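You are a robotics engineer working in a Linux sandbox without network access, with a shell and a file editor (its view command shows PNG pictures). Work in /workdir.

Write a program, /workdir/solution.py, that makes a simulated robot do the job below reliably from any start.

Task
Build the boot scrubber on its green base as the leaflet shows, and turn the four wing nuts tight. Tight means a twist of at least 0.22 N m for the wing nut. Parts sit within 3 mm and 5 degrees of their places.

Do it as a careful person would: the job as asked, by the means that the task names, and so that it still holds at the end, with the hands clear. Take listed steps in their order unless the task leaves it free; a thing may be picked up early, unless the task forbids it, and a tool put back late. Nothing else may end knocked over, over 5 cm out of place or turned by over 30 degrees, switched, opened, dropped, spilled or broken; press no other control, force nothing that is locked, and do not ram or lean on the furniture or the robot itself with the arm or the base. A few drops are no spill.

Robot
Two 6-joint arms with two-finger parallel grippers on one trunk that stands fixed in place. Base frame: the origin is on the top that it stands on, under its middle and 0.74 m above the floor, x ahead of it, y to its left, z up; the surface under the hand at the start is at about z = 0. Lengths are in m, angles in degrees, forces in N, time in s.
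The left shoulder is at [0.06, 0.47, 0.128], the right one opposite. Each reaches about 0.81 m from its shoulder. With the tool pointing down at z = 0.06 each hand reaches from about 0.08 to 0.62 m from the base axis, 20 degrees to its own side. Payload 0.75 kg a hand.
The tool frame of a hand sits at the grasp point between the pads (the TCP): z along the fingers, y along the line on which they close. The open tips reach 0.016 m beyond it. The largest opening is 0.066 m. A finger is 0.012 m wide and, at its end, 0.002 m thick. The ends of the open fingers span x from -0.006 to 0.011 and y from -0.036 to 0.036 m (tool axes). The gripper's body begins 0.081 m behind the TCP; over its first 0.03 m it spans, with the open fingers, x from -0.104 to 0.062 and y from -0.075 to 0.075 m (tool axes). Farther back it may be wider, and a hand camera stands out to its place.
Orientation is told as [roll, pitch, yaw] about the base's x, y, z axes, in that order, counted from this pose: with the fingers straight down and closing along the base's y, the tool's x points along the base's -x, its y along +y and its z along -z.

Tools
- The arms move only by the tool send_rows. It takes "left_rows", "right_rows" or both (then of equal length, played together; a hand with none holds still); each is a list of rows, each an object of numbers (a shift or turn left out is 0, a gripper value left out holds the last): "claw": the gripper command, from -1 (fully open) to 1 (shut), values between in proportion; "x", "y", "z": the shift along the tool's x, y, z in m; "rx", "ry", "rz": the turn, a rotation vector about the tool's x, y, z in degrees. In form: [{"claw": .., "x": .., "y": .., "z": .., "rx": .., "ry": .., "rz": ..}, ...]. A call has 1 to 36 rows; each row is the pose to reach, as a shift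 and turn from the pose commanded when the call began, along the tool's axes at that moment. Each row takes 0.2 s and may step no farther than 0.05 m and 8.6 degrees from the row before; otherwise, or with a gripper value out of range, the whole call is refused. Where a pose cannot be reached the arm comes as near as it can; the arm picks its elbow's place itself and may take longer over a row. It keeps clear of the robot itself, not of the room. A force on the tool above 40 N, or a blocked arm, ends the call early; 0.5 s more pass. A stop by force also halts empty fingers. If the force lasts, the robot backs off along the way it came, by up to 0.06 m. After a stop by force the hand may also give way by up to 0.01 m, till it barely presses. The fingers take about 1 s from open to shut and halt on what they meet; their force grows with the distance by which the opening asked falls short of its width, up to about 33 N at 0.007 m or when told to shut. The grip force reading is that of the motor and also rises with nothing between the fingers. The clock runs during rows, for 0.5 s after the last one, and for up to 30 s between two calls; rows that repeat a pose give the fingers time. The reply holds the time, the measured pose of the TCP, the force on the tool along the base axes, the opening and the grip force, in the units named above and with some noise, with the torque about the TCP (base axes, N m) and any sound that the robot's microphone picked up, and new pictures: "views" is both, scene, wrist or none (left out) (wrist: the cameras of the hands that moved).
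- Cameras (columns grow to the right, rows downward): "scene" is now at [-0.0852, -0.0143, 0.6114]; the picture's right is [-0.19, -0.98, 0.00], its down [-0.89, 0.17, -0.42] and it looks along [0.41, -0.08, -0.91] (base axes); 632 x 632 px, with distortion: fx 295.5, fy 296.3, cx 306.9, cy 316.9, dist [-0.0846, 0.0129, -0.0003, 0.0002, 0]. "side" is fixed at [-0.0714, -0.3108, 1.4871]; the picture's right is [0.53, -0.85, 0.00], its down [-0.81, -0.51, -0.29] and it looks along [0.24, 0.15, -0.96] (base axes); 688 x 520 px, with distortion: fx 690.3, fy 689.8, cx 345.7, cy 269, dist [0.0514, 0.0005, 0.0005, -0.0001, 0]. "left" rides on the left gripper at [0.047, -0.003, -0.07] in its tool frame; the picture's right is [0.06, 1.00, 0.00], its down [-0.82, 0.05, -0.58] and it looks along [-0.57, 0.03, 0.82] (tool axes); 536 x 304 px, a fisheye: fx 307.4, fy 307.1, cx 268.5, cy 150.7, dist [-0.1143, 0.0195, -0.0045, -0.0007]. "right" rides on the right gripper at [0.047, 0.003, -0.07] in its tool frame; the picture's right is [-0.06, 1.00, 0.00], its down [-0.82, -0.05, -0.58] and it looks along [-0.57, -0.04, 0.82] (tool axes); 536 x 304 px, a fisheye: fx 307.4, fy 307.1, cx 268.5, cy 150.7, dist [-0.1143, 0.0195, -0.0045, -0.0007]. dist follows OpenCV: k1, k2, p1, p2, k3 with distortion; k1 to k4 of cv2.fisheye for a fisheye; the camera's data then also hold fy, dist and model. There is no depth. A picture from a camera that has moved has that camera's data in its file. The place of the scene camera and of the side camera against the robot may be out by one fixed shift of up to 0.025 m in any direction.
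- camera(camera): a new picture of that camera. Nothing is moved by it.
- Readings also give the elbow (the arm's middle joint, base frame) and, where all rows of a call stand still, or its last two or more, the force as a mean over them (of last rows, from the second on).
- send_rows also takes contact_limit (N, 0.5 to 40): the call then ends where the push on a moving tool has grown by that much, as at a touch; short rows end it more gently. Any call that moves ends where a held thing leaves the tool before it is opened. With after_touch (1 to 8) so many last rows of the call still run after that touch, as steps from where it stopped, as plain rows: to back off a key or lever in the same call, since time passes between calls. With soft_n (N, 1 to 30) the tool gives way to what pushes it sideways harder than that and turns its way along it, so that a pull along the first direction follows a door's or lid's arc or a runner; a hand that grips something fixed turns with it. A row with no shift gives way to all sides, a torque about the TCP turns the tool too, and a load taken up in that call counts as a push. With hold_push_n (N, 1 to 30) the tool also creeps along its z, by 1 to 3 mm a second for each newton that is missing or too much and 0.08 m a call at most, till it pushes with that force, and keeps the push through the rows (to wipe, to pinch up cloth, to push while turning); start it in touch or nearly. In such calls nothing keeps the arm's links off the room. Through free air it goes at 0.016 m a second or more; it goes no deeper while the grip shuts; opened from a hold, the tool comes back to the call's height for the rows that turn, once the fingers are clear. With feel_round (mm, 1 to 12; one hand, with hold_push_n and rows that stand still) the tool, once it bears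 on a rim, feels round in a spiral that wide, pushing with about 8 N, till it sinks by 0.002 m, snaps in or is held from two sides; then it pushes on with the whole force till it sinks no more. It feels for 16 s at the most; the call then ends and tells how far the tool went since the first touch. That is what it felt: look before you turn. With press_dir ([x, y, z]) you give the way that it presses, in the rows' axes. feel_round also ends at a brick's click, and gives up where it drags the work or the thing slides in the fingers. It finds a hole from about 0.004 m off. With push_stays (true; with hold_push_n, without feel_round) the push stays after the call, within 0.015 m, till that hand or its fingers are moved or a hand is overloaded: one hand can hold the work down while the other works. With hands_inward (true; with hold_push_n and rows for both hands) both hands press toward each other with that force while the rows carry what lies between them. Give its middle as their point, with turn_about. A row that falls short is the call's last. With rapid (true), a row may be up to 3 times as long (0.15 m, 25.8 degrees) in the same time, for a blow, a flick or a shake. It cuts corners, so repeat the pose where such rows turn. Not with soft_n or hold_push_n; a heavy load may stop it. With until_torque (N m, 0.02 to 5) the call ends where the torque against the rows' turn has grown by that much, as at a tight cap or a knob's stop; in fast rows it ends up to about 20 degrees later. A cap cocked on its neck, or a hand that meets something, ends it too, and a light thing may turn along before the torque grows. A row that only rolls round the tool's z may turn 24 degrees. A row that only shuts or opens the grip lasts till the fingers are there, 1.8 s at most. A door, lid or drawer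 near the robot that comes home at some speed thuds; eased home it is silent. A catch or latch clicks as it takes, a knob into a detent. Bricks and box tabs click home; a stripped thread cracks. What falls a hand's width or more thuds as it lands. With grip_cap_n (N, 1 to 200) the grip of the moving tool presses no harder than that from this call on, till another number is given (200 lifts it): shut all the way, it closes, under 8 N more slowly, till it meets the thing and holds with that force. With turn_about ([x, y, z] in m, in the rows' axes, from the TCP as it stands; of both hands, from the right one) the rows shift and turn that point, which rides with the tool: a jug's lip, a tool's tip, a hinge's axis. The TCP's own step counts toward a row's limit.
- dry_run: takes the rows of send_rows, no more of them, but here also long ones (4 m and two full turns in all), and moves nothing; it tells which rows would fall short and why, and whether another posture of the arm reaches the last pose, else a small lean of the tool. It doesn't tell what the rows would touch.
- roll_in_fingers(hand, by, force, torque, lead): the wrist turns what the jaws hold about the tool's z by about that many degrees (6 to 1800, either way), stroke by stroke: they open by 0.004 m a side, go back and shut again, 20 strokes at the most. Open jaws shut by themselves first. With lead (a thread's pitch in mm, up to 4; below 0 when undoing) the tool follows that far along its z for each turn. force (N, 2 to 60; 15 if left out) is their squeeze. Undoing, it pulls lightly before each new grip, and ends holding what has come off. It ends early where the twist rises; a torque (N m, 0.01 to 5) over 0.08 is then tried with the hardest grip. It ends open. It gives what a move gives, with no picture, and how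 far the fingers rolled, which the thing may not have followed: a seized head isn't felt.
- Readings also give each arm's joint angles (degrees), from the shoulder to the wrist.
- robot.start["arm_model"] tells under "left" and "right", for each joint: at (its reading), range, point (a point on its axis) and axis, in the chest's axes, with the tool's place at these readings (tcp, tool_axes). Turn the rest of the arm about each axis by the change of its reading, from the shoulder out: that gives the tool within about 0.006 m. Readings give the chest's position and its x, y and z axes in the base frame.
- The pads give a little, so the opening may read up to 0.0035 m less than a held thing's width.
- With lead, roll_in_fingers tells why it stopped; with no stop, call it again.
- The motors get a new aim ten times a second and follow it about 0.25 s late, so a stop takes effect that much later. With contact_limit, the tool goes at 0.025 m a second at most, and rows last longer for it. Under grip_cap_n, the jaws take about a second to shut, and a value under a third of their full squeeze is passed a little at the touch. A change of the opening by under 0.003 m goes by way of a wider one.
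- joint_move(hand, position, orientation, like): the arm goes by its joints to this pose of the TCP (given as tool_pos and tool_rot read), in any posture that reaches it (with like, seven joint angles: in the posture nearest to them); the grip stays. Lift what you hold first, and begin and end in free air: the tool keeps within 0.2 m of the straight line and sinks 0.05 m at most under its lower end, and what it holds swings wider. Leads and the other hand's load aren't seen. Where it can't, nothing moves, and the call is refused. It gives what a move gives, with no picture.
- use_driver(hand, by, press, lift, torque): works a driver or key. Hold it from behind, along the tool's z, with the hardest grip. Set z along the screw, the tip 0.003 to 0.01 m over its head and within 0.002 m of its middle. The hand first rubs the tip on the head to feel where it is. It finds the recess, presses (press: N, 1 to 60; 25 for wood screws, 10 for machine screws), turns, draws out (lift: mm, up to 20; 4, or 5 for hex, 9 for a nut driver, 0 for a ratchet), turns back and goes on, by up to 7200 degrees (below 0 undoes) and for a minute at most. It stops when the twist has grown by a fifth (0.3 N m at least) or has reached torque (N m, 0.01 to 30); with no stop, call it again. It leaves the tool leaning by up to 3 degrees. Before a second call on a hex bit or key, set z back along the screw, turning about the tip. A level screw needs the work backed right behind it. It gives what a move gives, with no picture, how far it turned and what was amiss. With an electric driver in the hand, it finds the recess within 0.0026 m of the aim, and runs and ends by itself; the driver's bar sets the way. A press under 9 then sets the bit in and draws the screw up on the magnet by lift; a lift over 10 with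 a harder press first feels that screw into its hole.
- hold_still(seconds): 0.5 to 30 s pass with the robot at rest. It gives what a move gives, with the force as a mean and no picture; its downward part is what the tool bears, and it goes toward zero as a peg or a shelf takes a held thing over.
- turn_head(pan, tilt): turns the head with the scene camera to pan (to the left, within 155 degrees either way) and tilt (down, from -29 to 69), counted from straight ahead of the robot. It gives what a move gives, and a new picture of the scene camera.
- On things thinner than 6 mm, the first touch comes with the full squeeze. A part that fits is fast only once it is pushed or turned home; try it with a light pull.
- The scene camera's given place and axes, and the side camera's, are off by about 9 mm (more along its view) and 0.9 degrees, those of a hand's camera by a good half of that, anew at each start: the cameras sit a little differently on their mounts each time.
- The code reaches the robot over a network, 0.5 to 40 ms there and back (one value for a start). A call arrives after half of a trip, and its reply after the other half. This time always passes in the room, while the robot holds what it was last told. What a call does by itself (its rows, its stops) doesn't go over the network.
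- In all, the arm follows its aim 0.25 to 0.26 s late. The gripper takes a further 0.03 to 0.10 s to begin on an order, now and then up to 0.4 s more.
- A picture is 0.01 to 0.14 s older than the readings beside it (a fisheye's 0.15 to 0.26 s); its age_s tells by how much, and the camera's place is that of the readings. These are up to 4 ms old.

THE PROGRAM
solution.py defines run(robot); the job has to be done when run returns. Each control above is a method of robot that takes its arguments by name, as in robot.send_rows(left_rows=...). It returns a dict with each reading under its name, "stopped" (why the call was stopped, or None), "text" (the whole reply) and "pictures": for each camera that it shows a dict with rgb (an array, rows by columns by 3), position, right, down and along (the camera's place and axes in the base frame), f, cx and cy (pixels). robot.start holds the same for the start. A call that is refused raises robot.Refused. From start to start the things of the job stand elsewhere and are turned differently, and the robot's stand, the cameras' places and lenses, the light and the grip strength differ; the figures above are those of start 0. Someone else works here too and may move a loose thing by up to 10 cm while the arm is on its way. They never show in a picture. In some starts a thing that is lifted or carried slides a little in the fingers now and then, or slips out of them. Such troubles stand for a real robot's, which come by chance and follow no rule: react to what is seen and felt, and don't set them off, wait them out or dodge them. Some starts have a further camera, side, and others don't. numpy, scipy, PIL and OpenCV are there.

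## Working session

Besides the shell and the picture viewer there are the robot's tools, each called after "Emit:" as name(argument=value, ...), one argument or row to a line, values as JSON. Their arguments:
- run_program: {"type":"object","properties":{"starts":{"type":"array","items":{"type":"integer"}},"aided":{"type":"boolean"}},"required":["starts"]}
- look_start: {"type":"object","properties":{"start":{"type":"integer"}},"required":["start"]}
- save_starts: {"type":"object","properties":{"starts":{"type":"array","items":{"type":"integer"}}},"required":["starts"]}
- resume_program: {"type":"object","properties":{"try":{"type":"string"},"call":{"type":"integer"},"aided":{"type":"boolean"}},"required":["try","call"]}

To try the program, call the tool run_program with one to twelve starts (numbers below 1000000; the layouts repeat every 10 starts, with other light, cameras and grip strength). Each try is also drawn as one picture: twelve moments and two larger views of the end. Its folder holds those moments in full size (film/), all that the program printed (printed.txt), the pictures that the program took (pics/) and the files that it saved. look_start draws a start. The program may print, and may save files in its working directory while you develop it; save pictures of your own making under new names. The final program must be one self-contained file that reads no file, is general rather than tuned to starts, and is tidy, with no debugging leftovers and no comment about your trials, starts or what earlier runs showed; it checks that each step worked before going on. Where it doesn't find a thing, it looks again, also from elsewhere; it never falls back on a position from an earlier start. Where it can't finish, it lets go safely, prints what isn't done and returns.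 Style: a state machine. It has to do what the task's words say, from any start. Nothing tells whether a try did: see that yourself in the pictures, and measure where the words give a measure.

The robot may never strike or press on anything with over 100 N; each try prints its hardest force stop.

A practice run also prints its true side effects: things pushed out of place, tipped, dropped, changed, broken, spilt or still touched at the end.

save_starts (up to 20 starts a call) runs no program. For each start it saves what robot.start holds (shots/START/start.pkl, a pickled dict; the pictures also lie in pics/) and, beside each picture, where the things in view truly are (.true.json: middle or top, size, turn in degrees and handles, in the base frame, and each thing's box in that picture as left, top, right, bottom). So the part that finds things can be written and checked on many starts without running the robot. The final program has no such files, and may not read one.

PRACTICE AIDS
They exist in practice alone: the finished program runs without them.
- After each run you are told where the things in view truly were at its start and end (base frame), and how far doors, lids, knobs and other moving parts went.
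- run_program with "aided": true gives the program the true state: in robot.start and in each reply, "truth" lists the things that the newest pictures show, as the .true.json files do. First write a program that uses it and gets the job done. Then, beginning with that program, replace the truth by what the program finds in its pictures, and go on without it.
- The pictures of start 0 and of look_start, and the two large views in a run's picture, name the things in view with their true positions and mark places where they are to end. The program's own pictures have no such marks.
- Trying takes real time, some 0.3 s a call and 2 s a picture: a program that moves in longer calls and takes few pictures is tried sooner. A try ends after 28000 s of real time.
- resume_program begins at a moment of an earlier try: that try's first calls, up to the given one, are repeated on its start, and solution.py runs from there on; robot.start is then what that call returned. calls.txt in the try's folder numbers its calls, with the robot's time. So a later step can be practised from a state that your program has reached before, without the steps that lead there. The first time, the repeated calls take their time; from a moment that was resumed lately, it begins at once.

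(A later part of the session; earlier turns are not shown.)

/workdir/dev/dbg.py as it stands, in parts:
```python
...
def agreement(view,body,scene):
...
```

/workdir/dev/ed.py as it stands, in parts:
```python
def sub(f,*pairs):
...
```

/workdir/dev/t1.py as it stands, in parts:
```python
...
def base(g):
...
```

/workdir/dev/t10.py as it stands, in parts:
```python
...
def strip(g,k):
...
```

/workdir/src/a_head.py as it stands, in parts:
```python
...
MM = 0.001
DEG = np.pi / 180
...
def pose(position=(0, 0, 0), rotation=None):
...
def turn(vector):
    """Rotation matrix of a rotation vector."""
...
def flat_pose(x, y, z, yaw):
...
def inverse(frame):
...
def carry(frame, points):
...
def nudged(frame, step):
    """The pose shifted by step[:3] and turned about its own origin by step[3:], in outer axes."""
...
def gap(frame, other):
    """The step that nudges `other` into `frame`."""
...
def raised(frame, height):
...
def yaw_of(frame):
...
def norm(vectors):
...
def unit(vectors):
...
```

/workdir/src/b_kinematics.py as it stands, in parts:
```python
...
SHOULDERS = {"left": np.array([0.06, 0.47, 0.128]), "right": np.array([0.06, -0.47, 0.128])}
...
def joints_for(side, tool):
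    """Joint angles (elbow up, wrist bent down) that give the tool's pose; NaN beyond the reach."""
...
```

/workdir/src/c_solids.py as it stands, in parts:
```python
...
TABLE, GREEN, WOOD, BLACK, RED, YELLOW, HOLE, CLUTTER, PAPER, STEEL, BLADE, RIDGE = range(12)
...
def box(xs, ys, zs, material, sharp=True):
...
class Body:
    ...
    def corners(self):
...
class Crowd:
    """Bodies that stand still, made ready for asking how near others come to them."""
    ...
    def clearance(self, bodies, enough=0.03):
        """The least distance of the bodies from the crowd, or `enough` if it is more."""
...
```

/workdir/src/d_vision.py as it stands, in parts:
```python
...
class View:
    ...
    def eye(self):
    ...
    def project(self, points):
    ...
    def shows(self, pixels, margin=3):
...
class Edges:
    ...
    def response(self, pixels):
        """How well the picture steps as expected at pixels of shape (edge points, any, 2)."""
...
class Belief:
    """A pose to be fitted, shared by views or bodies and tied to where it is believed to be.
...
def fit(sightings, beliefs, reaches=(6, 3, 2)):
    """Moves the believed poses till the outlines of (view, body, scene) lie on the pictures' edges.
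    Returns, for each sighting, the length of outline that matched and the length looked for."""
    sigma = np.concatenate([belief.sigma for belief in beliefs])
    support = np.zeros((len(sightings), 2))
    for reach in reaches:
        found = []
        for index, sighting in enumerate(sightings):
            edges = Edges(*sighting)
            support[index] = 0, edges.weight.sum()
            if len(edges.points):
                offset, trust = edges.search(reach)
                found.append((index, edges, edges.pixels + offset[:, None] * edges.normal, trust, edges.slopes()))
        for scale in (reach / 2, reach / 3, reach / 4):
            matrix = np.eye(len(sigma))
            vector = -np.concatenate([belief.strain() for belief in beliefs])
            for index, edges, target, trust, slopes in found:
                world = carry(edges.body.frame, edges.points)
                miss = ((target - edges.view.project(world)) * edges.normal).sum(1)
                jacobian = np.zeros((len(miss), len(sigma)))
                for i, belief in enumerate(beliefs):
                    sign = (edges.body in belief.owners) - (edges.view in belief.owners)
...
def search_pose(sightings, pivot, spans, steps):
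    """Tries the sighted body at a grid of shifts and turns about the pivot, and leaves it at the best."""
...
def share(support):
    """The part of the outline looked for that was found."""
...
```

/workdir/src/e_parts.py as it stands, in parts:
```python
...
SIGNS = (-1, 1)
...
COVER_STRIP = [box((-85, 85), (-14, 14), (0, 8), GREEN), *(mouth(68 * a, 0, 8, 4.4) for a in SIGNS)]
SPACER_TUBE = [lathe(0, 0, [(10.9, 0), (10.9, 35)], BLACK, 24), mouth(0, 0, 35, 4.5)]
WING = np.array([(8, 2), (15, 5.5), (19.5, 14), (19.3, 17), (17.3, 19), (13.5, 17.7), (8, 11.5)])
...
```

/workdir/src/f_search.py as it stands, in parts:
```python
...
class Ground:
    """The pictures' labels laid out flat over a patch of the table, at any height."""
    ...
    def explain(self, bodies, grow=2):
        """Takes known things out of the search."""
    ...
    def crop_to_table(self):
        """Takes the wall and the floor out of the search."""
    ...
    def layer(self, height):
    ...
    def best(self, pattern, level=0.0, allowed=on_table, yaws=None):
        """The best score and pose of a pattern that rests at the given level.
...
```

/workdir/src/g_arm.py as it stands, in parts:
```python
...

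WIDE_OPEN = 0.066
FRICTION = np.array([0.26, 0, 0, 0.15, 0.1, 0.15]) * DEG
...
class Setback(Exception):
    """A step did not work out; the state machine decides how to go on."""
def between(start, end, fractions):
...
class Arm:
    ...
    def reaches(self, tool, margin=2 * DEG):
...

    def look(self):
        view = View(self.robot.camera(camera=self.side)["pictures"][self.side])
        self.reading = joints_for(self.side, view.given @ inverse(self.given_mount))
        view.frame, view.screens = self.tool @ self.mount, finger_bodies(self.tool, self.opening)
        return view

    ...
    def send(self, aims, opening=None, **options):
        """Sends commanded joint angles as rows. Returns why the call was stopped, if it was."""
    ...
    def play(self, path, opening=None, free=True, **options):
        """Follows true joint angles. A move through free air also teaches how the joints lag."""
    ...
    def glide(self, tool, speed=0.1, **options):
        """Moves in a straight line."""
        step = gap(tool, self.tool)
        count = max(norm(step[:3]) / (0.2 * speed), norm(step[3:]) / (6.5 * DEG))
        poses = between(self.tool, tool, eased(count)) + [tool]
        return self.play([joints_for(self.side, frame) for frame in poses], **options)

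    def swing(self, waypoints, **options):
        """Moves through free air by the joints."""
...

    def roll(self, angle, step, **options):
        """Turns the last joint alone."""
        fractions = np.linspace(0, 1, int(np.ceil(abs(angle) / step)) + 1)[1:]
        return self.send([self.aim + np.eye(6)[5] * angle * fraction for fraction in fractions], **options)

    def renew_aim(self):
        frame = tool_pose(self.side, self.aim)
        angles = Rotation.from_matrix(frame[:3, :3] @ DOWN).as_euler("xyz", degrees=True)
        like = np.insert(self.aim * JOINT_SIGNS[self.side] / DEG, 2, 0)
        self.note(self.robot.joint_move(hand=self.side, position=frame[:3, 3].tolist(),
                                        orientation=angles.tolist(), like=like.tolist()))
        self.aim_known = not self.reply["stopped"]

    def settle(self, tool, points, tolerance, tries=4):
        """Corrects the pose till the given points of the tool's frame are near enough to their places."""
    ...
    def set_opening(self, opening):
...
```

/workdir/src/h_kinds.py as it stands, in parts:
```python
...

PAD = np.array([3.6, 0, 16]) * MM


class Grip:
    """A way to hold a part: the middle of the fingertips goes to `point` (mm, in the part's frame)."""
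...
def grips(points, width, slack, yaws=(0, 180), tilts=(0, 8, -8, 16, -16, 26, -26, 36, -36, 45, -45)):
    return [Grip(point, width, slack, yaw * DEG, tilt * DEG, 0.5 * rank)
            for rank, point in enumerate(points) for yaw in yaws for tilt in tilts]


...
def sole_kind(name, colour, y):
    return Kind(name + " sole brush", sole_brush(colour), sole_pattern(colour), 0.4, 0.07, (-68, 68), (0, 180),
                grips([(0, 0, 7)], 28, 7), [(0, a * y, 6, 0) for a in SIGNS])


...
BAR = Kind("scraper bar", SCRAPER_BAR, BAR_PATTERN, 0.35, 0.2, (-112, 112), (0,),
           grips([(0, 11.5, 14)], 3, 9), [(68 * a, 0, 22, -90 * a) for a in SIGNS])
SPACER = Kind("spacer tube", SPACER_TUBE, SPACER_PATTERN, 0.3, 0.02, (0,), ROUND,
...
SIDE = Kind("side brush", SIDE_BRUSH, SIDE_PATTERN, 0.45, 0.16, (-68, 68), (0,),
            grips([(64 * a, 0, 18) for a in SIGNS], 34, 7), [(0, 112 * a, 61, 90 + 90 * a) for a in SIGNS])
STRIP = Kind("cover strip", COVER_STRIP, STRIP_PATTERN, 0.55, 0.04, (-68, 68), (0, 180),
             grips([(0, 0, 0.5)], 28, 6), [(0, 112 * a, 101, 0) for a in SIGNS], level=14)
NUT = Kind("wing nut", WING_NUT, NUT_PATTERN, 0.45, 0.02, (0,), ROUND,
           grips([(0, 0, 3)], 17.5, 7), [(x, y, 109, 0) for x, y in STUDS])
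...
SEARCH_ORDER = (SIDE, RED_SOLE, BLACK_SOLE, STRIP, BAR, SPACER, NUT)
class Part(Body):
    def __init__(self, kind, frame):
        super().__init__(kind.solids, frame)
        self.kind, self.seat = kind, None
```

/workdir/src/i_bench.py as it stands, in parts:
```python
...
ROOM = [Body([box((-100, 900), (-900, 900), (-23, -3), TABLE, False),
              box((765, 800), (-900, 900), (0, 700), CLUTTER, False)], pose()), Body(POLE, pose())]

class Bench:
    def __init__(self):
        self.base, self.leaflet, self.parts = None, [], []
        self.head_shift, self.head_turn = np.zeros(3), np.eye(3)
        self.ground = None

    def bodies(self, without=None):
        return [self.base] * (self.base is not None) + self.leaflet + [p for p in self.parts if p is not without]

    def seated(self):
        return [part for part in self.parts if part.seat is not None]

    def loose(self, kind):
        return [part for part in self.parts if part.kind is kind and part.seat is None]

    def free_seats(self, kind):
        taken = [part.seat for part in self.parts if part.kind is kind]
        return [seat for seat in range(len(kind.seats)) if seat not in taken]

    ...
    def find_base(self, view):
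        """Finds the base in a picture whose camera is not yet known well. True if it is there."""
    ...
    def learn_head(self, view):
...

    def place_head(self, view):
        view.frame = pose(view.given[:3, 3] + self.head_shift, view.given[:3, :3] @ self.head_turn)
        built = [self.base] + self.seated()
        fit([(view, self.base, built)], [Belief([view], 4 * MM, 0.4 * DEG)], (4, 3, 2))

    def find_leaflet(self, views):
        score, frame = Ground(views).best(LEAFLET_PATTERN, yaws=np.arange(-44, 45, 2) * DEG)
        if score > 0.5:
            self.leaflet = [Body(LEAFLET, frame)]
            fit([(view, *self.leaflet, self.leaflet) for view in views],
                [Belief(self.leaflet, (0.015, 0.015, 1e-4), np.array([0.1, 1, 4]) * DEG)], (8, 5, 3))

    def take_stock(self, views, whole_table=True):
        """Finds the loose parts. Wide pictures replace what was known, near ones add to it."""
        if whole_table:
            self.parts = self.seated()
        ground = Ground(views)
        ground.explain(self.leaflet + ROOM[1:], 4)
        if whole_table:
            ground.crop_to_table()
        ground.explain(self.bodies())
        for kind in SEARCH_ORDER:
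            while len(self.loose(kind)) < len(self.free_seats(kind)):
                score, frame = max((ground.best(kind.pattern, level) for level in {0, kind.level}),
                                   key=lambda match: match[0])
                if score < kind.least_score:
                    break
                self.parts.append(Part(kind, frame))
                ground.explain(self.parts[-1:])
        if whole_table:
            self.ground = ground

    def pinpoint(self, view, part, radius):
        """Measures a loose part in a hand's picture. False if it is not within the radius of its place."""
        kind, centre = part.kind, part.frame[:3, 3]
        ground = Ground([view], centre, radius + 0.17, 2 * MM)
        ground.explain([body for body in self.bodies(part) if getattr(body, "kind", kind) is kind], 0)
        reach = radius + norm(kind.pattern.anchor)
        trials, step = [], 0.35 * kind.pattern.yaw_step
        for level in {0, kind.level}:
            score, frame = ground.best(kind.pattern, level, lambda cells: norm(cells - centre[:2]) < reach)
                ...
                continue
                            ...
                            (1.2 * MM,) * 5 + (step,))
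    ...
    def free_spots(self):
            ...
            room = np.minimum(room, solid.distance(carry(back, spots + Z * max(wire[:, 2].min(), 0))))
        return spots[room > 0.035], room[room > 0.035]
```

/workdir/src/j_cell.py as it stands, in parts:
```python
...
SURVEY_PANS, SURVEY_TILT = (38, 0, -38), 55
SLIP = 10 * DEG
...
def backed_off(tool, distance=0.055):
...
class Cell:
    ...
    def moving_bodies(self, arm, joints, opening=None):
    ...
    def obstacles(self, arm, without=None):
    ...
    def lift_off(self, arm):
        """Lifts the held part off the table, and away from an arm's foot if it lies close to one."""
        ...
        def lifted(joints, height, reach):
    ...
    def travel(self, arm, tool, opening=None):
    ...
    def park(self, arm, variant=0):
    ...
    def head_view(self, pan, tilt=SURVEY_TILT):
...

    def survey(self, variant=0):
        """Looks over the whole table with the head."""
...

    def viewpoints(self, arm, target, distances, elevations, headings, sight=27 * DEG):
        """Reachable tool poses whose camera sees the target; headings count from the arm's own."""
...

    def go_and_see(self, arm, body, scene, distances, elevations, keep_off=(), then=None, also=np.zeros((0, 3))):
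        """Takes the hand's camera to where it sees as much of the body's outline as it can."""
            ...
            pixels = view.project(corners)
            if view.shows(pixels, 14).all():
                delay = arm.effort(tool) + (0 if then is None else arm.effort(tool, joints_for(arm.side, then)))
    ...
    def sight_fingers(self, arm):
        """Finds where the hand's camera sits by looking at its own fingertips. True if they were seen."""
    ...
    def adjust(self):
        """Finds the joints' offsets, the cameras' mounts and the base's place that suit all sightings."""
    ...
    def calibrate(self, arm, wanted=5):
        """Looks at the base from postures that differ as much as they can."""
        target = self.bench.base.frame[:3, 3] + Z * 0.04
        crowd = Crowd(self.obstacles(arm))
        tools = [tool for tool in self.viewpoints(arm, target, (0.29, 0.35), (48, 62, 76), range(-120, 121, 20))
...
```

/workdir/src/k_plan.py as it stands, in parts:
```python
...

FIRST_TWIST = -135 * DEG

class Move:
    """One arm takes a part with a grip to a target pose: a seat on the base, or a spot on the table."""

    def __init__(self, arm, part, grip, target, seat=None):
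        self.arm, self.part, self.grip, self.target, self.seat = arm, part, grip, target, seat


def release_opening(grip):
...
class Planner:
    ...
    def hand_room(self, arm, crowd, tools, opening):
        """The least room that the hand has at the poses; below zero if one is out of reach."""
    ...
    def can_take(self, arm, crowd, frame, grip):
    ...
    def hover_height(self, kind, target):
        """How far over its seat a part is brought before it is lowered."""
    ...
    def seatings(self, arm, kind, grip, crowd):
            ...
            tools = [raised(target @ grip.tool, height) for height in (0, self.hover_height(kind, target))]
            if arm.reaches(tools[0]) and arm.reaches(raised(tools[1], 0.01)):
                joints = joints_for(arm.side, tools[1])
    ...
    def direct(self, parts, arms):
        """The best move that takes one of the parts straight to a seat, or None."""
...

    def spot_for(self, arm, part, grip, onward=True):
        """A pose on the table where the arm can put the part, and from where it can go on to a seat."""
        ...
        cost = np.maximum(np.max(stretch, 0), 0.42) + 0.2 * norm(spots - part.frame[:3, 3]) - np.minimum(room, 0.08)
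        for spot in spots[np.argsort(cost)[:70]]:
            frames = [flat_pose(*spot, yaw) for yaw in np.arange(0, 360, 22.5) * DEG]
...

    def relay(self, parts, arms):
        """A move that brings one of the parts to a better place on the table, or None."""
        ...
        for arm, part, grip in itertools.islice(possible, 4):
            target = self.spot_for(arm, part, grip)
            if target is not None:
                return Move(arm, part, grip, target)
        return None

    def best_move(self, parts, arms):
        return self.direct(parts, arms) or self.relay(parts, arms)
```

View /workdir/v/a.jpg

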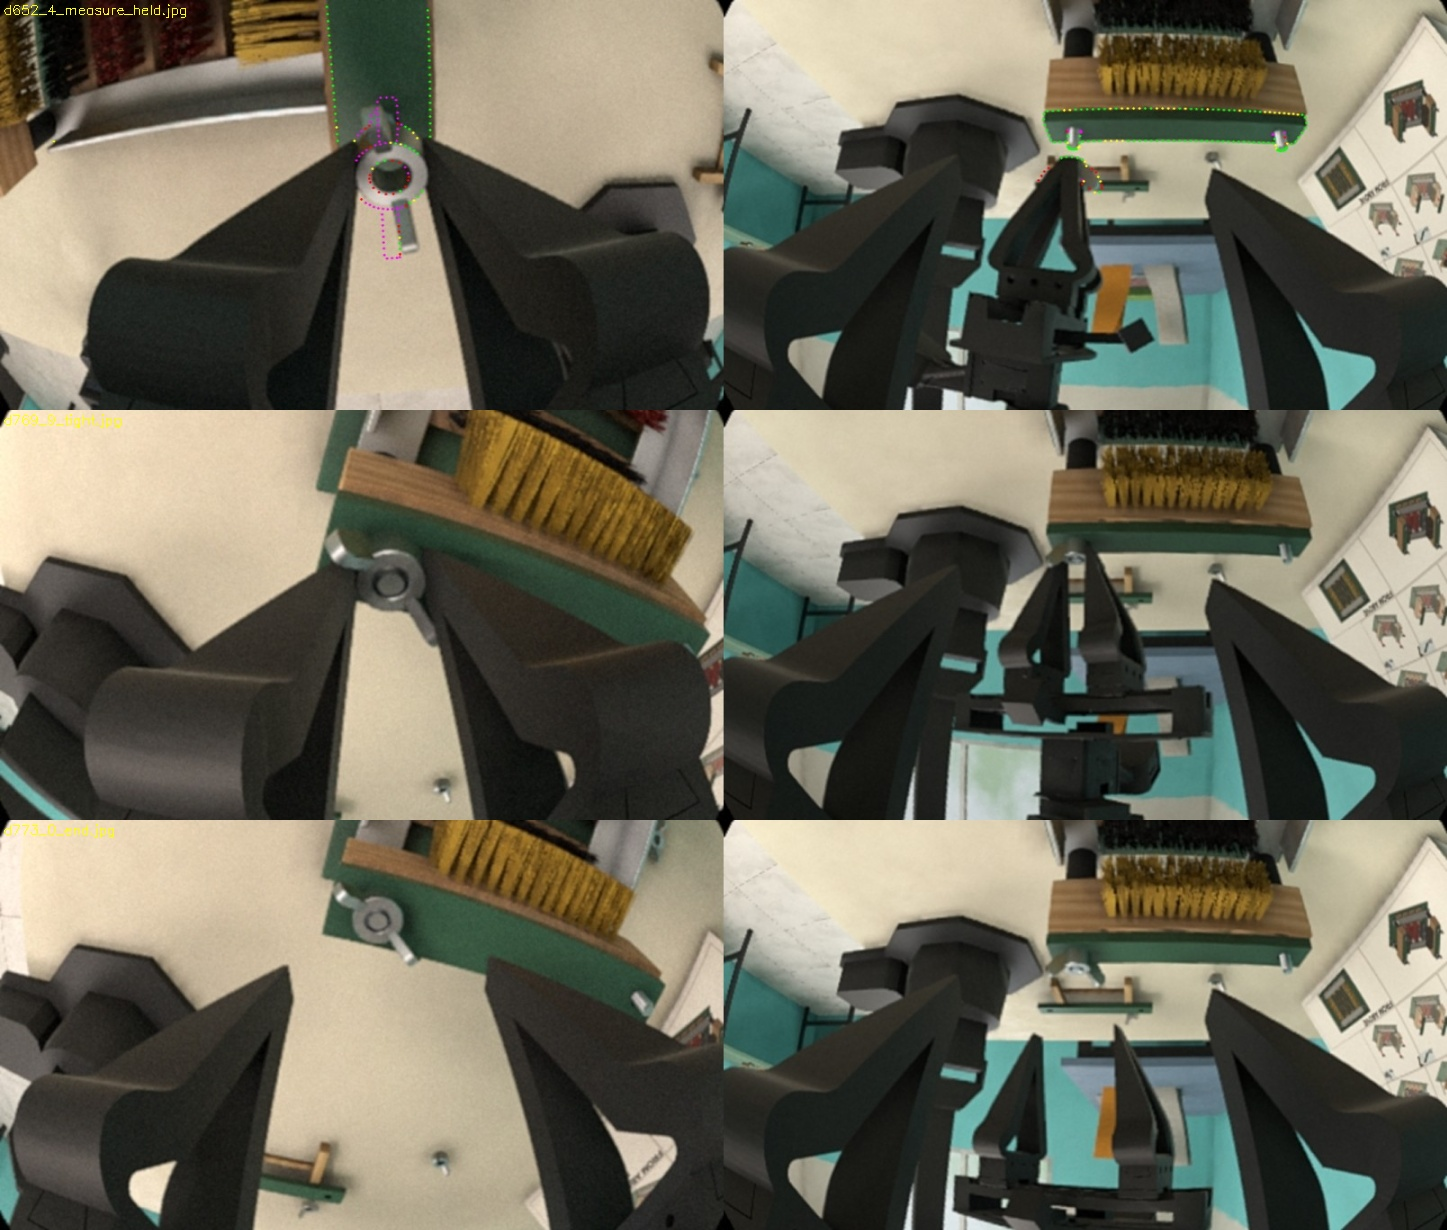

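```bash
cd /workdir; cat > src/m_job.py <<'E'
# ---------------------------------------------------------------- the job, as a state machine

MOST_SETBACKS, MOST_TRIES, MOST_STROKES = 9, 6, 26
PITCH, TIGHT = 1.25 * MM, 0.38


class Builder:
    """Each state is a method that does one step, checks it and returns the next state.

    get_ready -> choose -> inspect -> grasp -> bring -> align -> insert -> lower -> verify -> choose ...
    A wing nut goes insert -> start_nut -> run_down <-> tighten -> verify. A part that no arm can take
    straight to its seat goes grasp -> lay_down, or inspect -> draw_near. A Setback leads to recover."""

    def __init__(self, robot):
        self.cell = Cell(robot)
        self.bench, self.arms, self.planner = self.cell.bench, self.cell.arms, Planner(self.cell)
        self.ready, self.move, self.surveyed_for = False, None, None
        self.watching, self.arm_error = False, np.zeros(3)
        self.setbacks = self.searches = self.detours = self.tries = 0
        self.nut_grip, self.running_torques = None, []

    def run(self):
        state = self.get_ready
        while state:
            state = self.advance(state)

    def advance(self, state):
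        try:
            return state()
        except (Setback, self.cell.robot.Refused, ValueError) as setback:
            print("setback in %s: %s" % (state.__name__, setback))
            self.setbacks += 1
            if state == self.finish:
                return self.report
            return self.recover if self.setbacks < MOST_SETBACKS else self.give_up

    # -- getting ready and choosing

    def get_ready(self):
        cell, bench = self.cell, self.bench
        for arm in self.arms:
            cell.park(arm, self.setbacks % 2)
            if arm.finger_sighting is None and not cell.sight_fingers(arm):
                raise Setback("the fingers were not seen")
        views = [cell.head_view(pan + 7 * self.setbacks * (-1) ** self.setbacks) for pan in (0, -38, 38)]
        if not bench.find_base(views[0]):
            raise Setback("the base was not found")
        seen = inverse(bench.base.frame) @ views[0].frame
        bench.learn_head(views[0])
        for view in views[1:]:
            bench.place_head(view)
        bench.find_leaflet(views)
        for arm in self.arms:
            if not cell.calibrate(arm):
                raise Setback("the %s arm could not be calibrated" % arm.side)
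        cell.adjust()
        views[0].frame, bench.leaflet = bench.base.frame @ seen, []
        bench.learn_head(views[0])
        self.ready, self.setbacks = True, 0
        return self.choose

    def wanted_kinds(self):
        """The kinds of part that the leaflet's present step still needs."""
        wanted = ([kind for kind in step if self.bench.free_seats(kind)] for step in STEPS)
        return next(filter(None, wanted), [])

    def choose(self):
        kinds = self.wanted_kinds()
        if not kinds:
            return self.finish
        if kinds[0] not in (self.surveyed_for or ()):
            self.cell.survey()
            self.surveyed_for = kinds
        self.detours += 1
        if self.detours > 12:
            self.detours = 0
            raise Setback("no part gets to its seat")
        self.move = self.planner.best_move([part for kind in kinds for part in self.bench.loose(kind)], self.arms)
        return self.inspect if self.move else self.search

    def search(self):
        """Looks for parts from other places: with the arms parked elsewhere, then with the hands' cameras."""
        kinds = self.wanted_kinds()
        self.searches += 1
        if self.searches % 3 == 1:
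            self.cell.survey(1)
        elif self.searches % 3 == 2:
            for part in [part for kind in kinds for part in self.bench.loose(kind)]:
                self.bench.rule_out(part)
            self.cell.comb_table(kinds)
        else:
            self.bench.ruled_out.clear()
            raise Setback("no %s is found that can be taken" % kinds[0].name)
        return self.choose

    # -- taking a part

    def inspect(self):
        """Measures the chosen part with the hand that is to take it."""
        arm, part, other = self.move.arm, self.move.part, self.cell.other(self.move.arm)
        distances = (0.16, 0.2, 0.25, 0.32) if len(part.kind.holes) == 1 else (0.2, 0.25, 0.3, 0.35, 0.42)
        if Crowd(other.bodies()).clearance([part], 0.25) < 0.25:
            self.cell.park(other)
        tried = []
        while len(tried) < 2 and self.cell.go_and_see(arm, part, self.bench.bodies(), distances, (48, 62, 76),
                                                      other.bodies(), part.frame @ self.move.grip.tool, tried=tried):
            if self.bench.pinpoint(arm.look(), part, 0.03):
                self.move = self.planner.best_move([part], [arm], self.move.clearing)
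                return self.choose if not self.move else self.draw_near if self.move.drag else self.grasp
            tried.append(arm.tool)
        self.bench.rule_out(part)
        if part.kind is not NUT:
            self.surveyed_for = None
        return self.choose

    def grasp(self):
        arm, part, grip = self.move.arm, self.move.part, self.move.grip
        self.cell.travel(arm, backed_off(part.frame @ grip.tool), grip.opening)
        if not self.bench.still_there(arm.look(), part):
            raise Setback("the %s has been moved" % part.kind.name)
        tool = part.frame @ grip.tool
        arm.glide(backed_off(tool, 0.04), 0.05)
        arm.settle(backed_off(tool, 0.04), PAD[None], 1.5 * MM)
        if arm.glide(backed_off(tool, 0.005), 0.03, contact_limit=20):
            raise Setback("the fingers met something")
        arm.glide(tool, 0.015)
        if arm.settle(tool, PAD[None], 0.9 * MM, 2) > 2.6 * MM:
            raise Setback("the fingers did not get down")
        if not -min(4.5 * MM, 0.6 * grip.width) < arm.set_opening(0) - grip.width < 2.5 * MM:
            raise Setback("the fingers did not close on the " + part.kind.name)
        slip = gap(inverse(tool) @ arm.tool, pose()) * (1, 0, 1, 0, 1, 0)
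        self.cell.held[arm] = part, inverse(grip.tool @ nudged(pose(), slip))
        arm.load, self.tries = part.kind.mass, 0
        self.cell.lift_off(arm)
        self.check_hold()
        return self.lay_down if self.move.seat is None else self.bring

    def check_hold(self):
        if self.move.arm.opening < EMPTY:
            raise Setback("the %s has slipped out" % self.move.part.kind.name)

    def tool_for(self, height):
        """The tool's pose that has the held part at the given height over its target."""
        arm = self.move.arm
        tool = raised(self.move.target, height) @ inverse(self.cell.held[arm][1])
        return arm.leaned(tool) if self.move.part.kind is NUT else tool

    def follow_hand(self):
        """Notes where the held part is now; returns its step from the target."""
        part, in_hand = self.cell.held[self.move.arm]
        part.frame = self.move.arm.tool @ in_hand
        return gap(part.frame, self.move.target)

    def let_go(self, opening):
        arm = self.move.arm
        del self.cell.held[arm]
        self.move.part.frame = self.move.target
        arm.set_opening(opening)
        arm.load = 0.0

    def lay_down(self):
        arm = self.move.arm
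        self.cell.travel(arm, self.tool_for(0.06))
        self.check_hold()
        if not arm.glide(self.tool_for(0.005), 0.03, free=False, contact_limit=20):
            arm.glide(self.tool_for(-0.001), 0.015, free=False)
        self.let_go(self.move.grip.opening)
        arm.glide(backed_off(arm.tool, 0.06), 0.06)
        return self.choose

    def draw_near(self):
        raise Setback("not yet")

    # -- setting a part on its pegs

    def peg_top(self):
        """The height over its seat at which the held part meets the pegs."""
        return self.move.part.kind.peg + self.bench.base.frame[2, 3] - self.move.target[2, 3]

    def bring(self):
        """Carries the part to well above its seat, and has the other hand's camera watch the place."""
        arm, part, target = self.move.arm, self.move.part, self.move.target
        lever = norm(carry(self.cell.held[arm][1], Body(part.solids, pose()).corners()) - PAD).max()
        high = self.tool_for(self.planner.hover_height(part.kind, target) + 1.3 * lever * SLIP)
        inward = unit((SHOULDERS[arm.side] - high[:3, 3]) * (1, 1, 0))
        stages = (pose(inward * distance) @ high for distance in np.arange(0, 0.1, 0.01))
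        self.cell.travel(arm, next((stage for stage in stages if arm.reaches(stage, 5 * DEG)), high))
        self.check_hold()
        self.follow_hand()
        twists = np.arange(0, 360, 45) * DEG if part.kind is NUT else [0]
        way = [body for tool in (self.tool_for(0), self.tool_for(self.peg_top()), arm.tool) if arm.reaches(tool, 0)
               for twist in twists
               for body in arm.bodies(joints_for(arm.side, tool) + np.eye(6)[5] * twist, WIDE_OPEN)[2:]]
        other = self.cell.other(arm)
        self.watching = self.cell.go_and_see(other, part, self.bench.bodies() + arm.bodies(),
                                             (0.2, 0.25, 0.3, 0.36, 0.44), (22, 33, 44), way + [part],
                                             also=Body(part.solids, target).corners())
        if not self.watching:
            self.cell.park(other)
        return self.align

    def look_at_work(self):
        """Pictures of the work from both hands, each with the things that it may show."""
        arm = self.move.arm
        views = [arm.look()] + ([self.cell.other(arm).look()] if self.watching else [])
        return list(zip(views, [self.bench.bodies(), self.bench.bodies() + arm.bodies()]))

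    def landmarks(self):
        """The base and the parts that the present one is to rest on."""
        level = self.move.target[2, 3]
        return [self.bench.base] + [part for part in self.bench.seated()
                                    if abs(part.corners()[:, 2].max() - level) < 2 * MM
                                    and norm(part.frame[:3, 3] - self.move.target[:3, 3]) < 0.1]

    def measure_held(self, search=False):
        """Measures the held part against the base with both hands' cameras; returns how well it fits."""
        self.check_hold()
        arm, part, landmarks = self.move.arm, self.move.part, self.landmarks()
        (own, _), *others = sights = self.look_at_work()
        self.follow_hand()
        for view, scene in others:
            fit([(view, body, scene) for body in landmarks], [Belief([view], 1 * MM, 0.2 * DEG)], (4, 3, 2))
        pad, sightings = arm.tool @ pose(PAD - Z * 4 * MM), [(view, part, scene) for view, scene in sights]
        if search and part.kind is NUT:
            search_pose(sightings, pad, (0.005, 0, 0.004, 0, 12 * DEG, 40 * DEG), (MM, 1, MM, 1, 4 * DEG, 4 * DEG))
        elif search:
            search_pose(sightings, pad, (0.014, 0, 0.008, 0, 18 * DEG, 0), (2 * MM, 1, 1.6 * MM, 1, 1.2 * DEG, 1))
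        spin = 6 if part.kind is NUT else 0.3
        beliefs = [Belief([own, part, *own.screens], 0.8 * MM, 0.2 * DEG, pad),
                   Belief([part], np.array([3, 0.3, 2]) * MM, np.array([0.5, 3, spin]) * DEG, pad),
                   *(Belief([view], 0.5 * MM, 0.1 * DEG) for view, _ in others)]
        sightings += [(view, body, scene) for view, scene in sights for body in landmarks]
        support = fit(sightings, beliefs, (6, 4, 3, 2))
        if support[len(sights):, 1].sum() > 40 and share(support[len(sights):]) < 0.3:
            raise Setback("the base is not where it was")
        self.cell.held[arm] = part, inverse(arm.tool) @ part.frame
        self.arm_error = (arm.tool @ arm.mount @ inverse(own.frame) @ part.frame - part.frame)[:3, 3]
        if part.kind is NUT:
            self.move.target = self.move.target @ flat_pose(0, 0, 0, gap(part.frame, self.move.target)[5])
        return share(support[:len(sights)])

    def align(self):
        arm, part = self.move.arm, self.move.part
        self.tries += 1
        if self.tries > MOST_TRIES:
            raise Setback("the %s does not go on" % part.kind.name)
        if self.measure_held(search=True) < 0.33:
            raise Setback("the %s is not seen in the fingers" % part.kind.name)
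        way = [self.tool_for(height) for height in (0, self.peg_top() + 0.01)]
        if self.planner.hand_room(arm, Crowd(self.cell.obstacles(arm)), way, arm.opening) < -2.5 * MM:
            raise Setback("the %s has slid too far in the fingers" % part.kind.name)
        level = self.tool_for(self.follow_hand()[2])
        if arm.reaches(level):
            arm.glide(level, 0.04)
        arm.glide(way[1], 0.04)
        self.measure_held(search=True)
        return self.insert

    def on_pegs(self):
        """Whether the pictures show all the held part's holes below the tops of the pegs."""
        part = self.move.part
        if self.measure_held() < 0.5:
            self.measure_held(search=True)
        miss = carry(part.frame, part.kind.holes) - carry(raised(self.move.target, self.peg_top()), part.kind.holes)
        return miss[:, 2].max() < -2.5 * MM and norm(miss[:, :2]).max() < 3.5 * MM

    def feel_around(self, height, radius):
        """Rubs the part over the pegs in a spiral, so that the soft arm drops it in where it fits."""
        arm, tool, centre = self.move.arm, self.tool_for(height), raised(self.move.target, height)
        lever = abs(self.move.part.kind.holes).max() or np.inf
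        steps = [radius * np.sin(angle / 8) ** 0.7
                 * np.array([np.cos(angle), np.sin(angle), 0, 0, 0, 0.7 * np.sin(0.6 * angle) / lever])
                 for angle in np.linspace(0, 8 * np.pi, 34, endpoint=False)] + [np.zeros(6)] * 2
        arm.play([joints_for(arm.side, nudged(centre, step) @ inverse(centre) @ tool) for step in steps], free=False)

    def insert(self):
        arm, part, top = self.move.arm, self.move.part, self.peg_top()
        onward = self.start_nut if part.kind is NUT else self.lower
        arm.glide(self.tool_for(top + 0.005), 0.015)
        arm.glide(self.tool_for(top + 0.002), 0.01)
        arm.settle(self.tool_for(top + 0.002), carry(self.cell.held[arm][1], part.kind.holes), 0.8 * MM, 3)
        arm.glide(self.tool_for(top - 0.0055), 0.008, free=False)
        if self.on_pegs():
            return onward
        self.feel_around(top - 0.005, 3 * MM)
        arm.glide(self.tool_for(top - 0.006), 0.008, free=False)
        if self.on_pegs() or part.kind is NUT:
            return onward
        arm.glide(self.tool_for(top + 0.012), 0.02, free=False)
        return self.align

    def lower(self):
        arm, part = self.move.arm, self.move.part
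        for _ in range(4):
            if not arm.glide(self.tool_for(0.003), 0.03, free=False, contact_limit=20):
                arm.glide(self.tool_for(-0.0015), 0.01, free=False)
            if self.measure_held() < 0.5:
                self.measure_held(search=True)
            height = (carry(part.frame, part.kind.holes) - self.move.target[:3, 3])[:, 2]
            if height.max() < 4 * MM:
                self.let_go(release_opening(self.move.grip))
                return self.verify
            self.feel_around(max(height.mean() - 0.004, -0.001), 1.5 * MM)
        raise Setback("the %s stuck on its way down" % part.kind.name)

    # -- screwing a wing nut on

    def sweep(self, angle, drop, step, **options):
        """Turns the hand clockwise about the stud, from the pose `nut_grip` on, while it sinks by `drop`."""
        arm, axis = self.move.arm, pose(self.move.target[:3, 3] + self.arm_error)
        tools = [axis @ flat_pose(0, 0, -drop * part, -angle * part) @ inverse(axis) @ self.nut_grip
                 for part in np.linspace(0, 1, int(abs(angle) / step) + 2)[1:]]
        self.nut_grip = tools[-1]
        return arm.play([joints_for(arm.side, arm.leaned(tool)) for tool in tools], free=False, **options)

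    def grip_on_stud(self, height):
        """The pose that holds the nut as it is turned now, with its foot at the given height over the strip."""
        nut = self.move.arm.tool @ self.cell.held[self.move.arm][1]
        spot = self.move.target[:3, 3] + self.arm_error + Z * (height + 1 * MM)
        return flat_pose(*spot, yaw_of(nut)) @ self.move.grip.tool

    def start_nut(self):
        """Gives the nut its first turn under a light push, and tries it with a light pull."""
        arm, top = self.move.arm, self.peg_top()
        self.nut_grip = raised(self.move.target, top - 0.0055) @ inverse(self.cell.held[arm][1])
        jammed = self.sweep(LAST_TWIST - arm.reading[5], PITCH, 7.5 * DEG, until_torque=0.25)
        before = arm.tool
        arm.glide(raised(before, 0.006), 0.01, free=False)
        if arm.tool[2, 3] - before[2, 3] < 2.8 * MM and not jammed:
            arm.glide(before, 0.01, free=False)
            self.nut_grip, self.running_torques = self.grip_on_stud(top - 0.005), []
            self.cell.held[arm] = self.move.part, inverse(self.move.grip.tool)
            return self.run_down
        if arm.glide(raised(before, 0.02), 0.02, free=False, contact_limit=20):
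            raise Setback("the wing nut has jammed")
        arm.swing([joints_for(arm.side, self.tool_for(top + 0.014))])
        return self.align

    def twist_torque(self):
        return self.move.arm.reply[self.move.arm.side + "_wrist_torque"][2]

    def run_down(self):
        """Takes a new grip half a turn back and turns on, till the nut resists."""
        arm, grip = self.move.arm, self.move.grip
        while len(self.running_torques) < MOST_STROKES:
            arm.set_opening(0.054)
            self.sweep(-np.pi, 0, 20 * DEG, rapid=True)
            arm.settle(arm.leaned(self.nut_grip), PAD[None], 1.2 * MM, 2)
            if not -4.5 * MM < arm.set_opening(0) - grip.width < 4 * MM:
                raise Setback("the fingers did not close on the wing nut")
            height = (self.nut_grip @ inverse(grip.tool) - self.move.target)[2, 3] - self.arm_error[2] - 1 * MM
            angle = 90 * DEG - arm.reading[5]
            drop = np.clip(PITCH * angle / (2 * np.pi), 0, max(height, 0))
            stopped = self.sweep(angle, drop, 7 * DEG, until_torque=0.2)
            self.running_torques.append(self.twist_torque())
            if stopped:
                self.nut_grip = self.grip_on_stud(max(height - drop, 0))
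                return self.tighten
        raise Setback("the wing nut turns without getting tight")

    def tighten(self):
        """Turns on in small steps till the torque stands well above what the wrist's friction shows."""
        arm, start = self.move.arm, self.move.arm.reading[5]
        friction = np.clip(np.median(self.running_torques), 0.08, 0.2)
        while arm.reading[5] < min(start + 70 * DEG, LAST_TWIST):
            self.sweep(3.5 * DEG, 0, 1.3 * DEG)
            if self.twist_torque() > friction + TIGHT:
                arm.send([arm.aim] * 3)
                if self.twist_torque() > friction + TIGHT - 0.05:
                    self.let_go(0.05)
                    return self.verify
            if arm.reading[5] < joints_for(arm.side, arm.leaned(self.nut_grip))[5] - arm.offsets[5] - 15 * DEG:
                raise Setback("the wrist does not follow")
        return self.run_down

    # -- checking, recovering and ending

    def verify(self):
        """Draws the hand back and sees that the part lies in its seat."""
        arm, part, target = self.move.arm, self.move.part, self.move.target
        clear = raised(arm.tool, self.planner.hover_height(part.kind, target) + 0.01)
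        arm.glide(clear if arm.reaches(clear) else arm.leaned(clear), 0.05)
        sights = self.look_at_work()
        sightings = [(view, part, scene) for view, scene in sights]
        if part.kind is NUT:
            search_pose(sightings, target, (MM, MM, 0.004, 0, 0, 90 * DEG), (MM, MM, MM, 1, 1, 4 * DEG))
        beliefs = [Belief([part], 2 * MM, 1.5 * DEG), *(Belief([view], 0.8 * MM, 0.2 * DEG) for view, _ in sights)]
        sightings += [(view, body, scene) for view, scene in sights for body in self.landmarks()]
        support = fit(sightings, beliefs, (5, 3, 2))
        miss = norm(carry(part.frame, part.kind.holes) - carry(target, part.kind.holes)).max()
        if share(support[:len(sights)]) < 0.25 or miss > 4.5 * MM:
            raise Setback("the %s is not seen in its seat" % part.kind.name)
        part.seat, part.frame = self.move.seat, target
        self.setbacks = self.searches = self.detours = 0
        return self.choose

    def recover(self):
        """Frees the hands, puts down what one of them holds, and has the bench looked at anew."""
        self.surveyed_for = None
        for arm in self.arms:
            self.cell.withdraw(arm)
        if not self.ready:
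            return self.get_ready
        for arm, (part, _) in self.cell.held.items():
            spot = self.planner.spot_for(arm, part, self.move.grip, onward=False)
            if spot is None:
                raise Setback("there is no place for the " + part.kind.name)
            self.move = Move(arm, part, self.move.grip, spot)
            self.cell.held[arm] = part, inverse(self.move.grip.tool)
            return self.lay_down
        return self.choose

    def give_up(self):
        """Lets go of a part that could not be put down in a free place, as low as it can be brought."""
        for arm in list(self.cell.held):
            del self.cell.held[arm]
            low = raised(arm.tool, PAD[2] - arm.tool[2, 3])
            if arm.reaches(low):
                arm.glide(low, 0.03, free=False, contact_limit=15)
            arm.set_opening(arm.opening + 0.012)
        return self.finish

    def finish(self):
        for arm in self.arms:
            self.cell.withdraw(arm)
        for arm in self.arms:
            self.cell.park(arm)
        return self.report

    def report(self):
        left = ["%d x %s" % (len(self.bench.free_seats(kind)), kind.name)
                for step in STEPS for kind in step if self.bench.free_seats(kind)]
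        print("not done: " + ", ".join(left) if left else "the boot scrubber is built and its wing nuts are tight")


def run(robot):
    Builder(robot).run()
E
cd dev; python3 - <<'E'
from ed import *
sub('src/g_arm.py','WIDE_OPEN = 0.066','WIDE_OPEN, EMPTY = 0.066, 1.5 * MM\nPAD = np.array([3.6, 0, 16]) * MM',
'''    def look(self):''','''    def leaned(self, tool):
        """The pose, leaned about the fingertips as little as it takes to be within easy reach."""
        tip = carry(tool, PAD)
        axis = np.cross(unit((tip - SHOULDERS[self.side]) * (1, 1, 0)), Z)
        for angle in np.arange(0, 8, 0.25) * DEG:
            result = pose(tip, turn(axis * angle)) @ pose(-tip) @ tool
            if joints_for(self.side, result)[2] - self.offsets[2] > 33 * DEG:
                break
        return result

    def look(self):''',
'''        """Moves in a straight line."""
''','''        """Moves in a straight line."""
        if not self.aim_known and options.get("free", True):
            self.renew_aim()
''')
between('src/g_arm.py','    def roll(self','    def renew_aim','')
sub('src/h_kinds.py','''PAD = np.array([3.6, 0, 16]) * MM


''','',
'grips([(0, 11.5, 14)], 3, 9)','grips([(x, 11.5, 14) for x in (0, 40, -40, 72, -72)], 3, 9)',
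'grips([(0, 0, 7)], 28, 7)','grips([(x, 0, 7) for x in (0, 36, -36, 64, -64)], 28, 7)',
'grips([(64 * a, 0, 18) for a in SIGNS], 34, 7)','grips([(64 * a, 0, z) for z in (18, 30) for a in SIGNS], 34, 7)',
'grips([(0, 0, 0.5)], 28, 6)','grips([(x, 0, 1.5) for x in (0, 24, -24)], 28, 6)',
', 0.5 * rank)',', 1.5 * rank ** 0.5)')
sub('src/e_parts.py','SPACER_TUBE =','RACK = [box((38 * a, 52 * a), (-22, 22), (-14, -3), CLUTTER, False) for a in SIGNS]\nSPACER_TUBE =')
between('src/i_bench.py','class Bench:','    def seated(self)','''class Bench:
    def __init__(self):
        self.base, self.leaflet, self.racks, self.parts, self.ruled_out = None, [], [], [], []
        self.head_shift, self.head_turn = np.zeros(3), np.eye(3)
        self.unexplained = np.zeros((0, 3))

    def bodies(self, without=None):
        return ([self.base] * (self.base is not None) + self.leaflet + self.racks
                + [part for part in self.parts if part is not without])

''')
between('src/i_bench.py','    def place_head(self','    def find_leaflet','''    def place_head(self, view):
        """Finds the pose of the head's camera. Returns the support that the base gives to it."""
        view.frame = pose(view.given[:3, 3] + self.head_shift, view.given[:3, :3] @ self.head_turn)
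        built = [self.base] + self.seated()
        return fit([(view, self.base, built)], [Belief([view], 4 * MM, 0.4 * DEG)], (4, 3, 2))

    def track_base(self, view, reach, step):
        """Looks for the base within reach of its place, and moves it there with all that is on it."""
        built, start = [self.base] + self.seated(), self.base.frame
        search_pose([(view, self.base, built)], start, (reach, reach, 0, 0, 0, reach / 0.2), (step,) * 5 + (step / 0.12,))
        for part in built[1:]:
            part.frame = self.base.frame @ inverse(start) @ part.frame
        belief = Belief(built, (step, step, 1e-5), (1e-4, 1e-4, step / 0.12))
        return share(fit([(view, self.base, built)], [belief], (4, 3, 2)))

''')
between('src/i_bench.py','    def take_stock(self','    def pinpoint','''    def rule_out(self, part):
        """Forgets a part that is not where it was thought to be."""
        self.parts.remove(part)
        self.ruled_out.append(part)

    def take_stock(self, views, whole_table=True):
        """Finds the loose parts. Wide pictures replace what was known of them, near ones add to it."""
        former = [part for part in self.parts if part.seat is None and whole_table]
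        self.parts = [part for part in self.parts if part not in former]
        ground = Ground(views)
        ground.explain(self.leaflet + ROOM[1:], 4)
        if whole_table:
            ground.crop_to_table()
        ground.explain([self.base] + self.parts)
        for kind in SEARCH_ORDER:
            wanted = len(self.free_seats(kind))
            while 0 < wanted and len(self.loose(kind)) < wanted + 2 * (kind is NUT):
                score, frame = max((ground.best(kind.pattern, level) for level in {0, kind.level}),
                                   key=lambda match: match[0])
                if score < kind.least_score:
                    break
                part = Part(kind, frame)
                ground.explain([part])
                if not part.is_among(self.ruled_out, 0.015):
                    self.parts.append(part)
            for part in former:
                if part.kind is kind and len(self.loose(kind)) < wanted and not part.is_among(self.parts, 0.03):
                    self.parts.append(part)
        self.racks = self.racks or [Body(RACK, flat_pose(*part.frame[:2, 3], STRIP.level, yaw_of(part.frame)))
                                    for part in self.loose(STRIP) if len(self.loose(STRIP)) == 2]
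        if whole_table:
            strange = ~np.isin(ground.layer(4 * MM), (TABLE, CLUTTER, PAPER)).reshape(ground.shape)
            cells = ground.cells[ndimage.binary_opening(strange, np.ones((3, 3))).ravel()]
            self.unexplained = np.c_[cells, np.zeros(len(cells))]

    def still_there(self, view, part):
        """Checks a part's measured place in a picture from close above it, and refines it."""
        scene, start = self.bodies(), part.frame
        belief = Belief([part], np.array([1, 1, 0.5]) * MM, np.array([0.1, 0.1, 1]) * DEG)
        support = fit([(view, part, scene)], [belief], (8, 5, 3, 2))
        steel = part.kind in (BAR, NUT)
        if (share(support) > 0.3 and norm(gap(part.frame, start)[:3]) < 5 * MM
                and (steel or agreement(view, part, scene) > 0.2)):
            return True
        part.frame = start
        return False

''')
sub('src/i_bench.py','''        return spots[room > 0.035]''','''        if len(self.unexplained):
            room = np.minimum(room, norm(spots[:, None] - self.unexplained[::3]).min(1))
        return spots[room > 0.035]''')
sub('src/h_kinds.py','''        self.kind, self.seat = kind, None
''','''        self.kind, self.seat = kind, None

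    def is_among(self, parts, radius):
        return any(part.kind is self.kind and norm(part.frame[:2, 3] - self.frame[:2, 3]) < radius for part in parts)
''')
sub('src/d_vision.py','''        if len(edges.points):
            points = np.einsum("mij,nj->nmi", frames[:, :3, :3], edges.points) + frames[:, :3, 3]
            score += edges.weight @ np.minimum(edges.response(edges.view.project(points)), 20)
''','''        for first in range(0, len(frames) if len(edges.points) else 0, 1000):
            some = slice(first, first + 1000)
            points = np.einsum("mij,nj->nmi", frames[some, :3, :3], edges.points) + frames[some, :3, 3]
            score[some] += edges.weight @ np.minimum(edges.response(edges.view.project(points)), 20)
''')
between('src/j_cell.py','    def survey(self','    def viewpoints','''    def withdraw(self, arm):
        """Loosens the fingers unless they carry a part, and raises the hand out of whatever it is near."""
        if arm in self.held and arm.opening < EMPTY:
            del self.held[arm]
            arm.load = 0.0
        if arm not in self.held and arm.opening < WIDE_OPEN - 0.012:
            arm.set_opening(arm.opening + 0.008)
        for _ in range(9):
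            if Crowd(self.obstacles(arm)).clearance(self.moving_bodies(arm, arm.joints)) > 0.015:
                break
            ways = (raised(arm.tool, 0.02), backed_off(arm.tool, 0.02), arm.leaned(raised(arm.tool, 0.02)))
            way = next(filter(arm.reaches, ways), None)
            if way is None:
                break
            if arm.glide(way, 0.03, free=False, contact_limit=22) and arm in self.held:
                del self.held[arm]
                arm.load = 0.0
                arm.set_opening(arm.opening + 0.008)

    def survey(self, variant=0):
        """Looks over the whole table with the head."""
        for arm in self.arms:
            self.park(arm, variant)
        views = [self.head_view(pan) for pan in SURVEY_PANS]
        if share(np.concatenate([self.bench.place_head(view) for view in views])) < 0.35:
            self.follow_base(views[1])
            for view in views:
                self.bench.place_head(view)
        if not self.bench.leaflet:
            self.bench.find_leaflet(views)
        self.bench.take_stock(views)

    def follow_base(self, view):
        """Finds a base that has been moved: roughly with the head, then with a hand's camera."""
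        bench = self.bench
        view.frame = pose(view.given[:3, 3] + bench.head_shift, view.given[:3, :3] @ bench.head_turn)
        bench.track_base(view, 0.11, 4 * MM)
        arm = min(self.arms, key=lambda arm: norm(SHOULDERS[arm.side] - bench.base.frame[:3, 3]))
        if not (self.go_and_see(arm, bench.base, bench.bodies(), (0.36, 0.42, 0.48), (48, 62, 76))
                and bench.track_base(arm.look(), 0.012, 1.5 * MM) > 0.4):
            raise Setback("the base is lost")

    def comb_table(self, kinds):
        """Looks over the table, patch by patch, with the hands' cameras till a part of the kinds shows."""
        patches = np.array(list(itertools.product((0.16, 0.36, 0.56), np.arange(-0.6, 0.61, 0.2), [0.0])))
        for patch in patches[np.argsort(norm(patches - self.bench.base.frame[:3, 3] - 0.2 * X))]:
            arm = self.arms[int(patch[1] < 0)]
            crowd = Crowd(self.obstacles(arm))
            tools = [tool for tool in self.viewpoints(arm, patch, (0.3, 0.36), (75, 60, 45), range(-90, 91, 30), 25 * DEG)
                     if crowd.clearance(self.moving_bodies(arm, joints_for(arm.side, tool), WIDE_OPEN), 0.04) >= 0.04]
            if tools:
                try:
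                    self.travel(arm, tools[len(tools) // 6], WIDE_OPEN)
                except Setback:
                    continue
                self.bench.take_stock([arm.look()], whole_table=False)
                if any(map(self.bench.loose, kinds)):
                    return

''')
sub('src/j_cell.py','also=np.zeros((0, 3))):','also=np.zeros((0, 3)),\n                   tried=()):',
'''            if view.shows(pixels, 14).all():''','''            fresh = all(norm(unit(view.eye - target) - unit(carry(old, arm.mount[:3, 3]) - target)) > 0.35
                        for old in tried)
            if fresh and view.shows(pixels, 14).all():''',
'''        target = self.bench.base.frame[:3, 3] + Z * 0.04
''','''        target, arm.base_sightings = self.bench.base.frame[:3, 3] + Z * 0.04, []
''')
sub('src/k_plan.py','FIRST_TWIST = -135 * DEG','FIRST_TWIST, LAST_TWIST = -140 * DEG, 150 * DEG',
'''target, seat=None):
        self.arm, self.part, self.grip, self.target, self.seat = arm, part, grip, target, seat
''','''target, seat=None, clearing=None, drag=False):
        """`clearing` is a part that this one lies in the way of. A dragged part is not lifted."""
        self.arm, self.part, self.grip, self.target, self.seat = arm, part, grip, target, seat
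        self.clearing, self.drag = clearing, drag
''',
'''            if arm.reaches(tools[0]) and arm.reaches(raised(tools[1], 0.01)):''','''            if kind is NUT:
                tools = [arm.leaned(tool) for tool in tools]
            if arm.reaches(tools[0]) and arm.reaches(raised(tools[1], 0.01 * (kind is not NUT))):''',
'def spot_for(self, arm, part, grip, onward=True):','def spot_for(self, arm, part, grip, onward=True, away_from=None):',
'''        for spot in spots[np.argsort(cost)[:70]]:''','''        if away_from is not None:
            cost += norm(spots - away_from.frame[:3, 3]) < 0.2
        for spot in spots[np.argsort(cost)[:70]]:''',
'def relay(self, parts, arms):','def relay(self, parts, arms, clearing=None):',
'''            target = self.spot_for(arm, part, grip)
            if target is not None:
                return Move(arm, part, grip, target)''','''            target = self.spot_for(arm, part, grip, clearing is None, clearing)
            if target is not None:
                return Move(arm, part, grip, target, clearing=clearing)''')
between('src/k_plan.py','    def best_move',None,'''    def clear_way(self, parts, arms):
        """A move that takes away a loose part which keeps the hands from one of the parts, or None."""
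        for part, other in itertools.product(parts, self.bench.parts):
            if other is not part and other.seat is None and Crowd([other]).clearance([part], 0.06) < 0.06:
                crowds = {arm: Crowd([body for body in self.cell.obstacles(arm, part) if body is not other])
                          for arm in arms}
                if any(arm.reaches(part.frame @ grip.tool) and self.can_take(arm, crowds[arm], part.frame, grip)
                       for arm in arms for grip in part.kind.grips):
                    move = self.relay([other], self.cell.arms, part)
                    if move:
                        return move
        return None

    def best_move(self, parts, arms, clearing=None):
        if clearing is not None:
            return self.relay(parts, arms, clearing)
        return self.direct(parts, arms) or self.relay(parts, arms) or self.clear_way(parts, arms)


''')
sub('src/m_job.py','''                self.move = self.planner.best_move([part], [arm], self.move.clearing)
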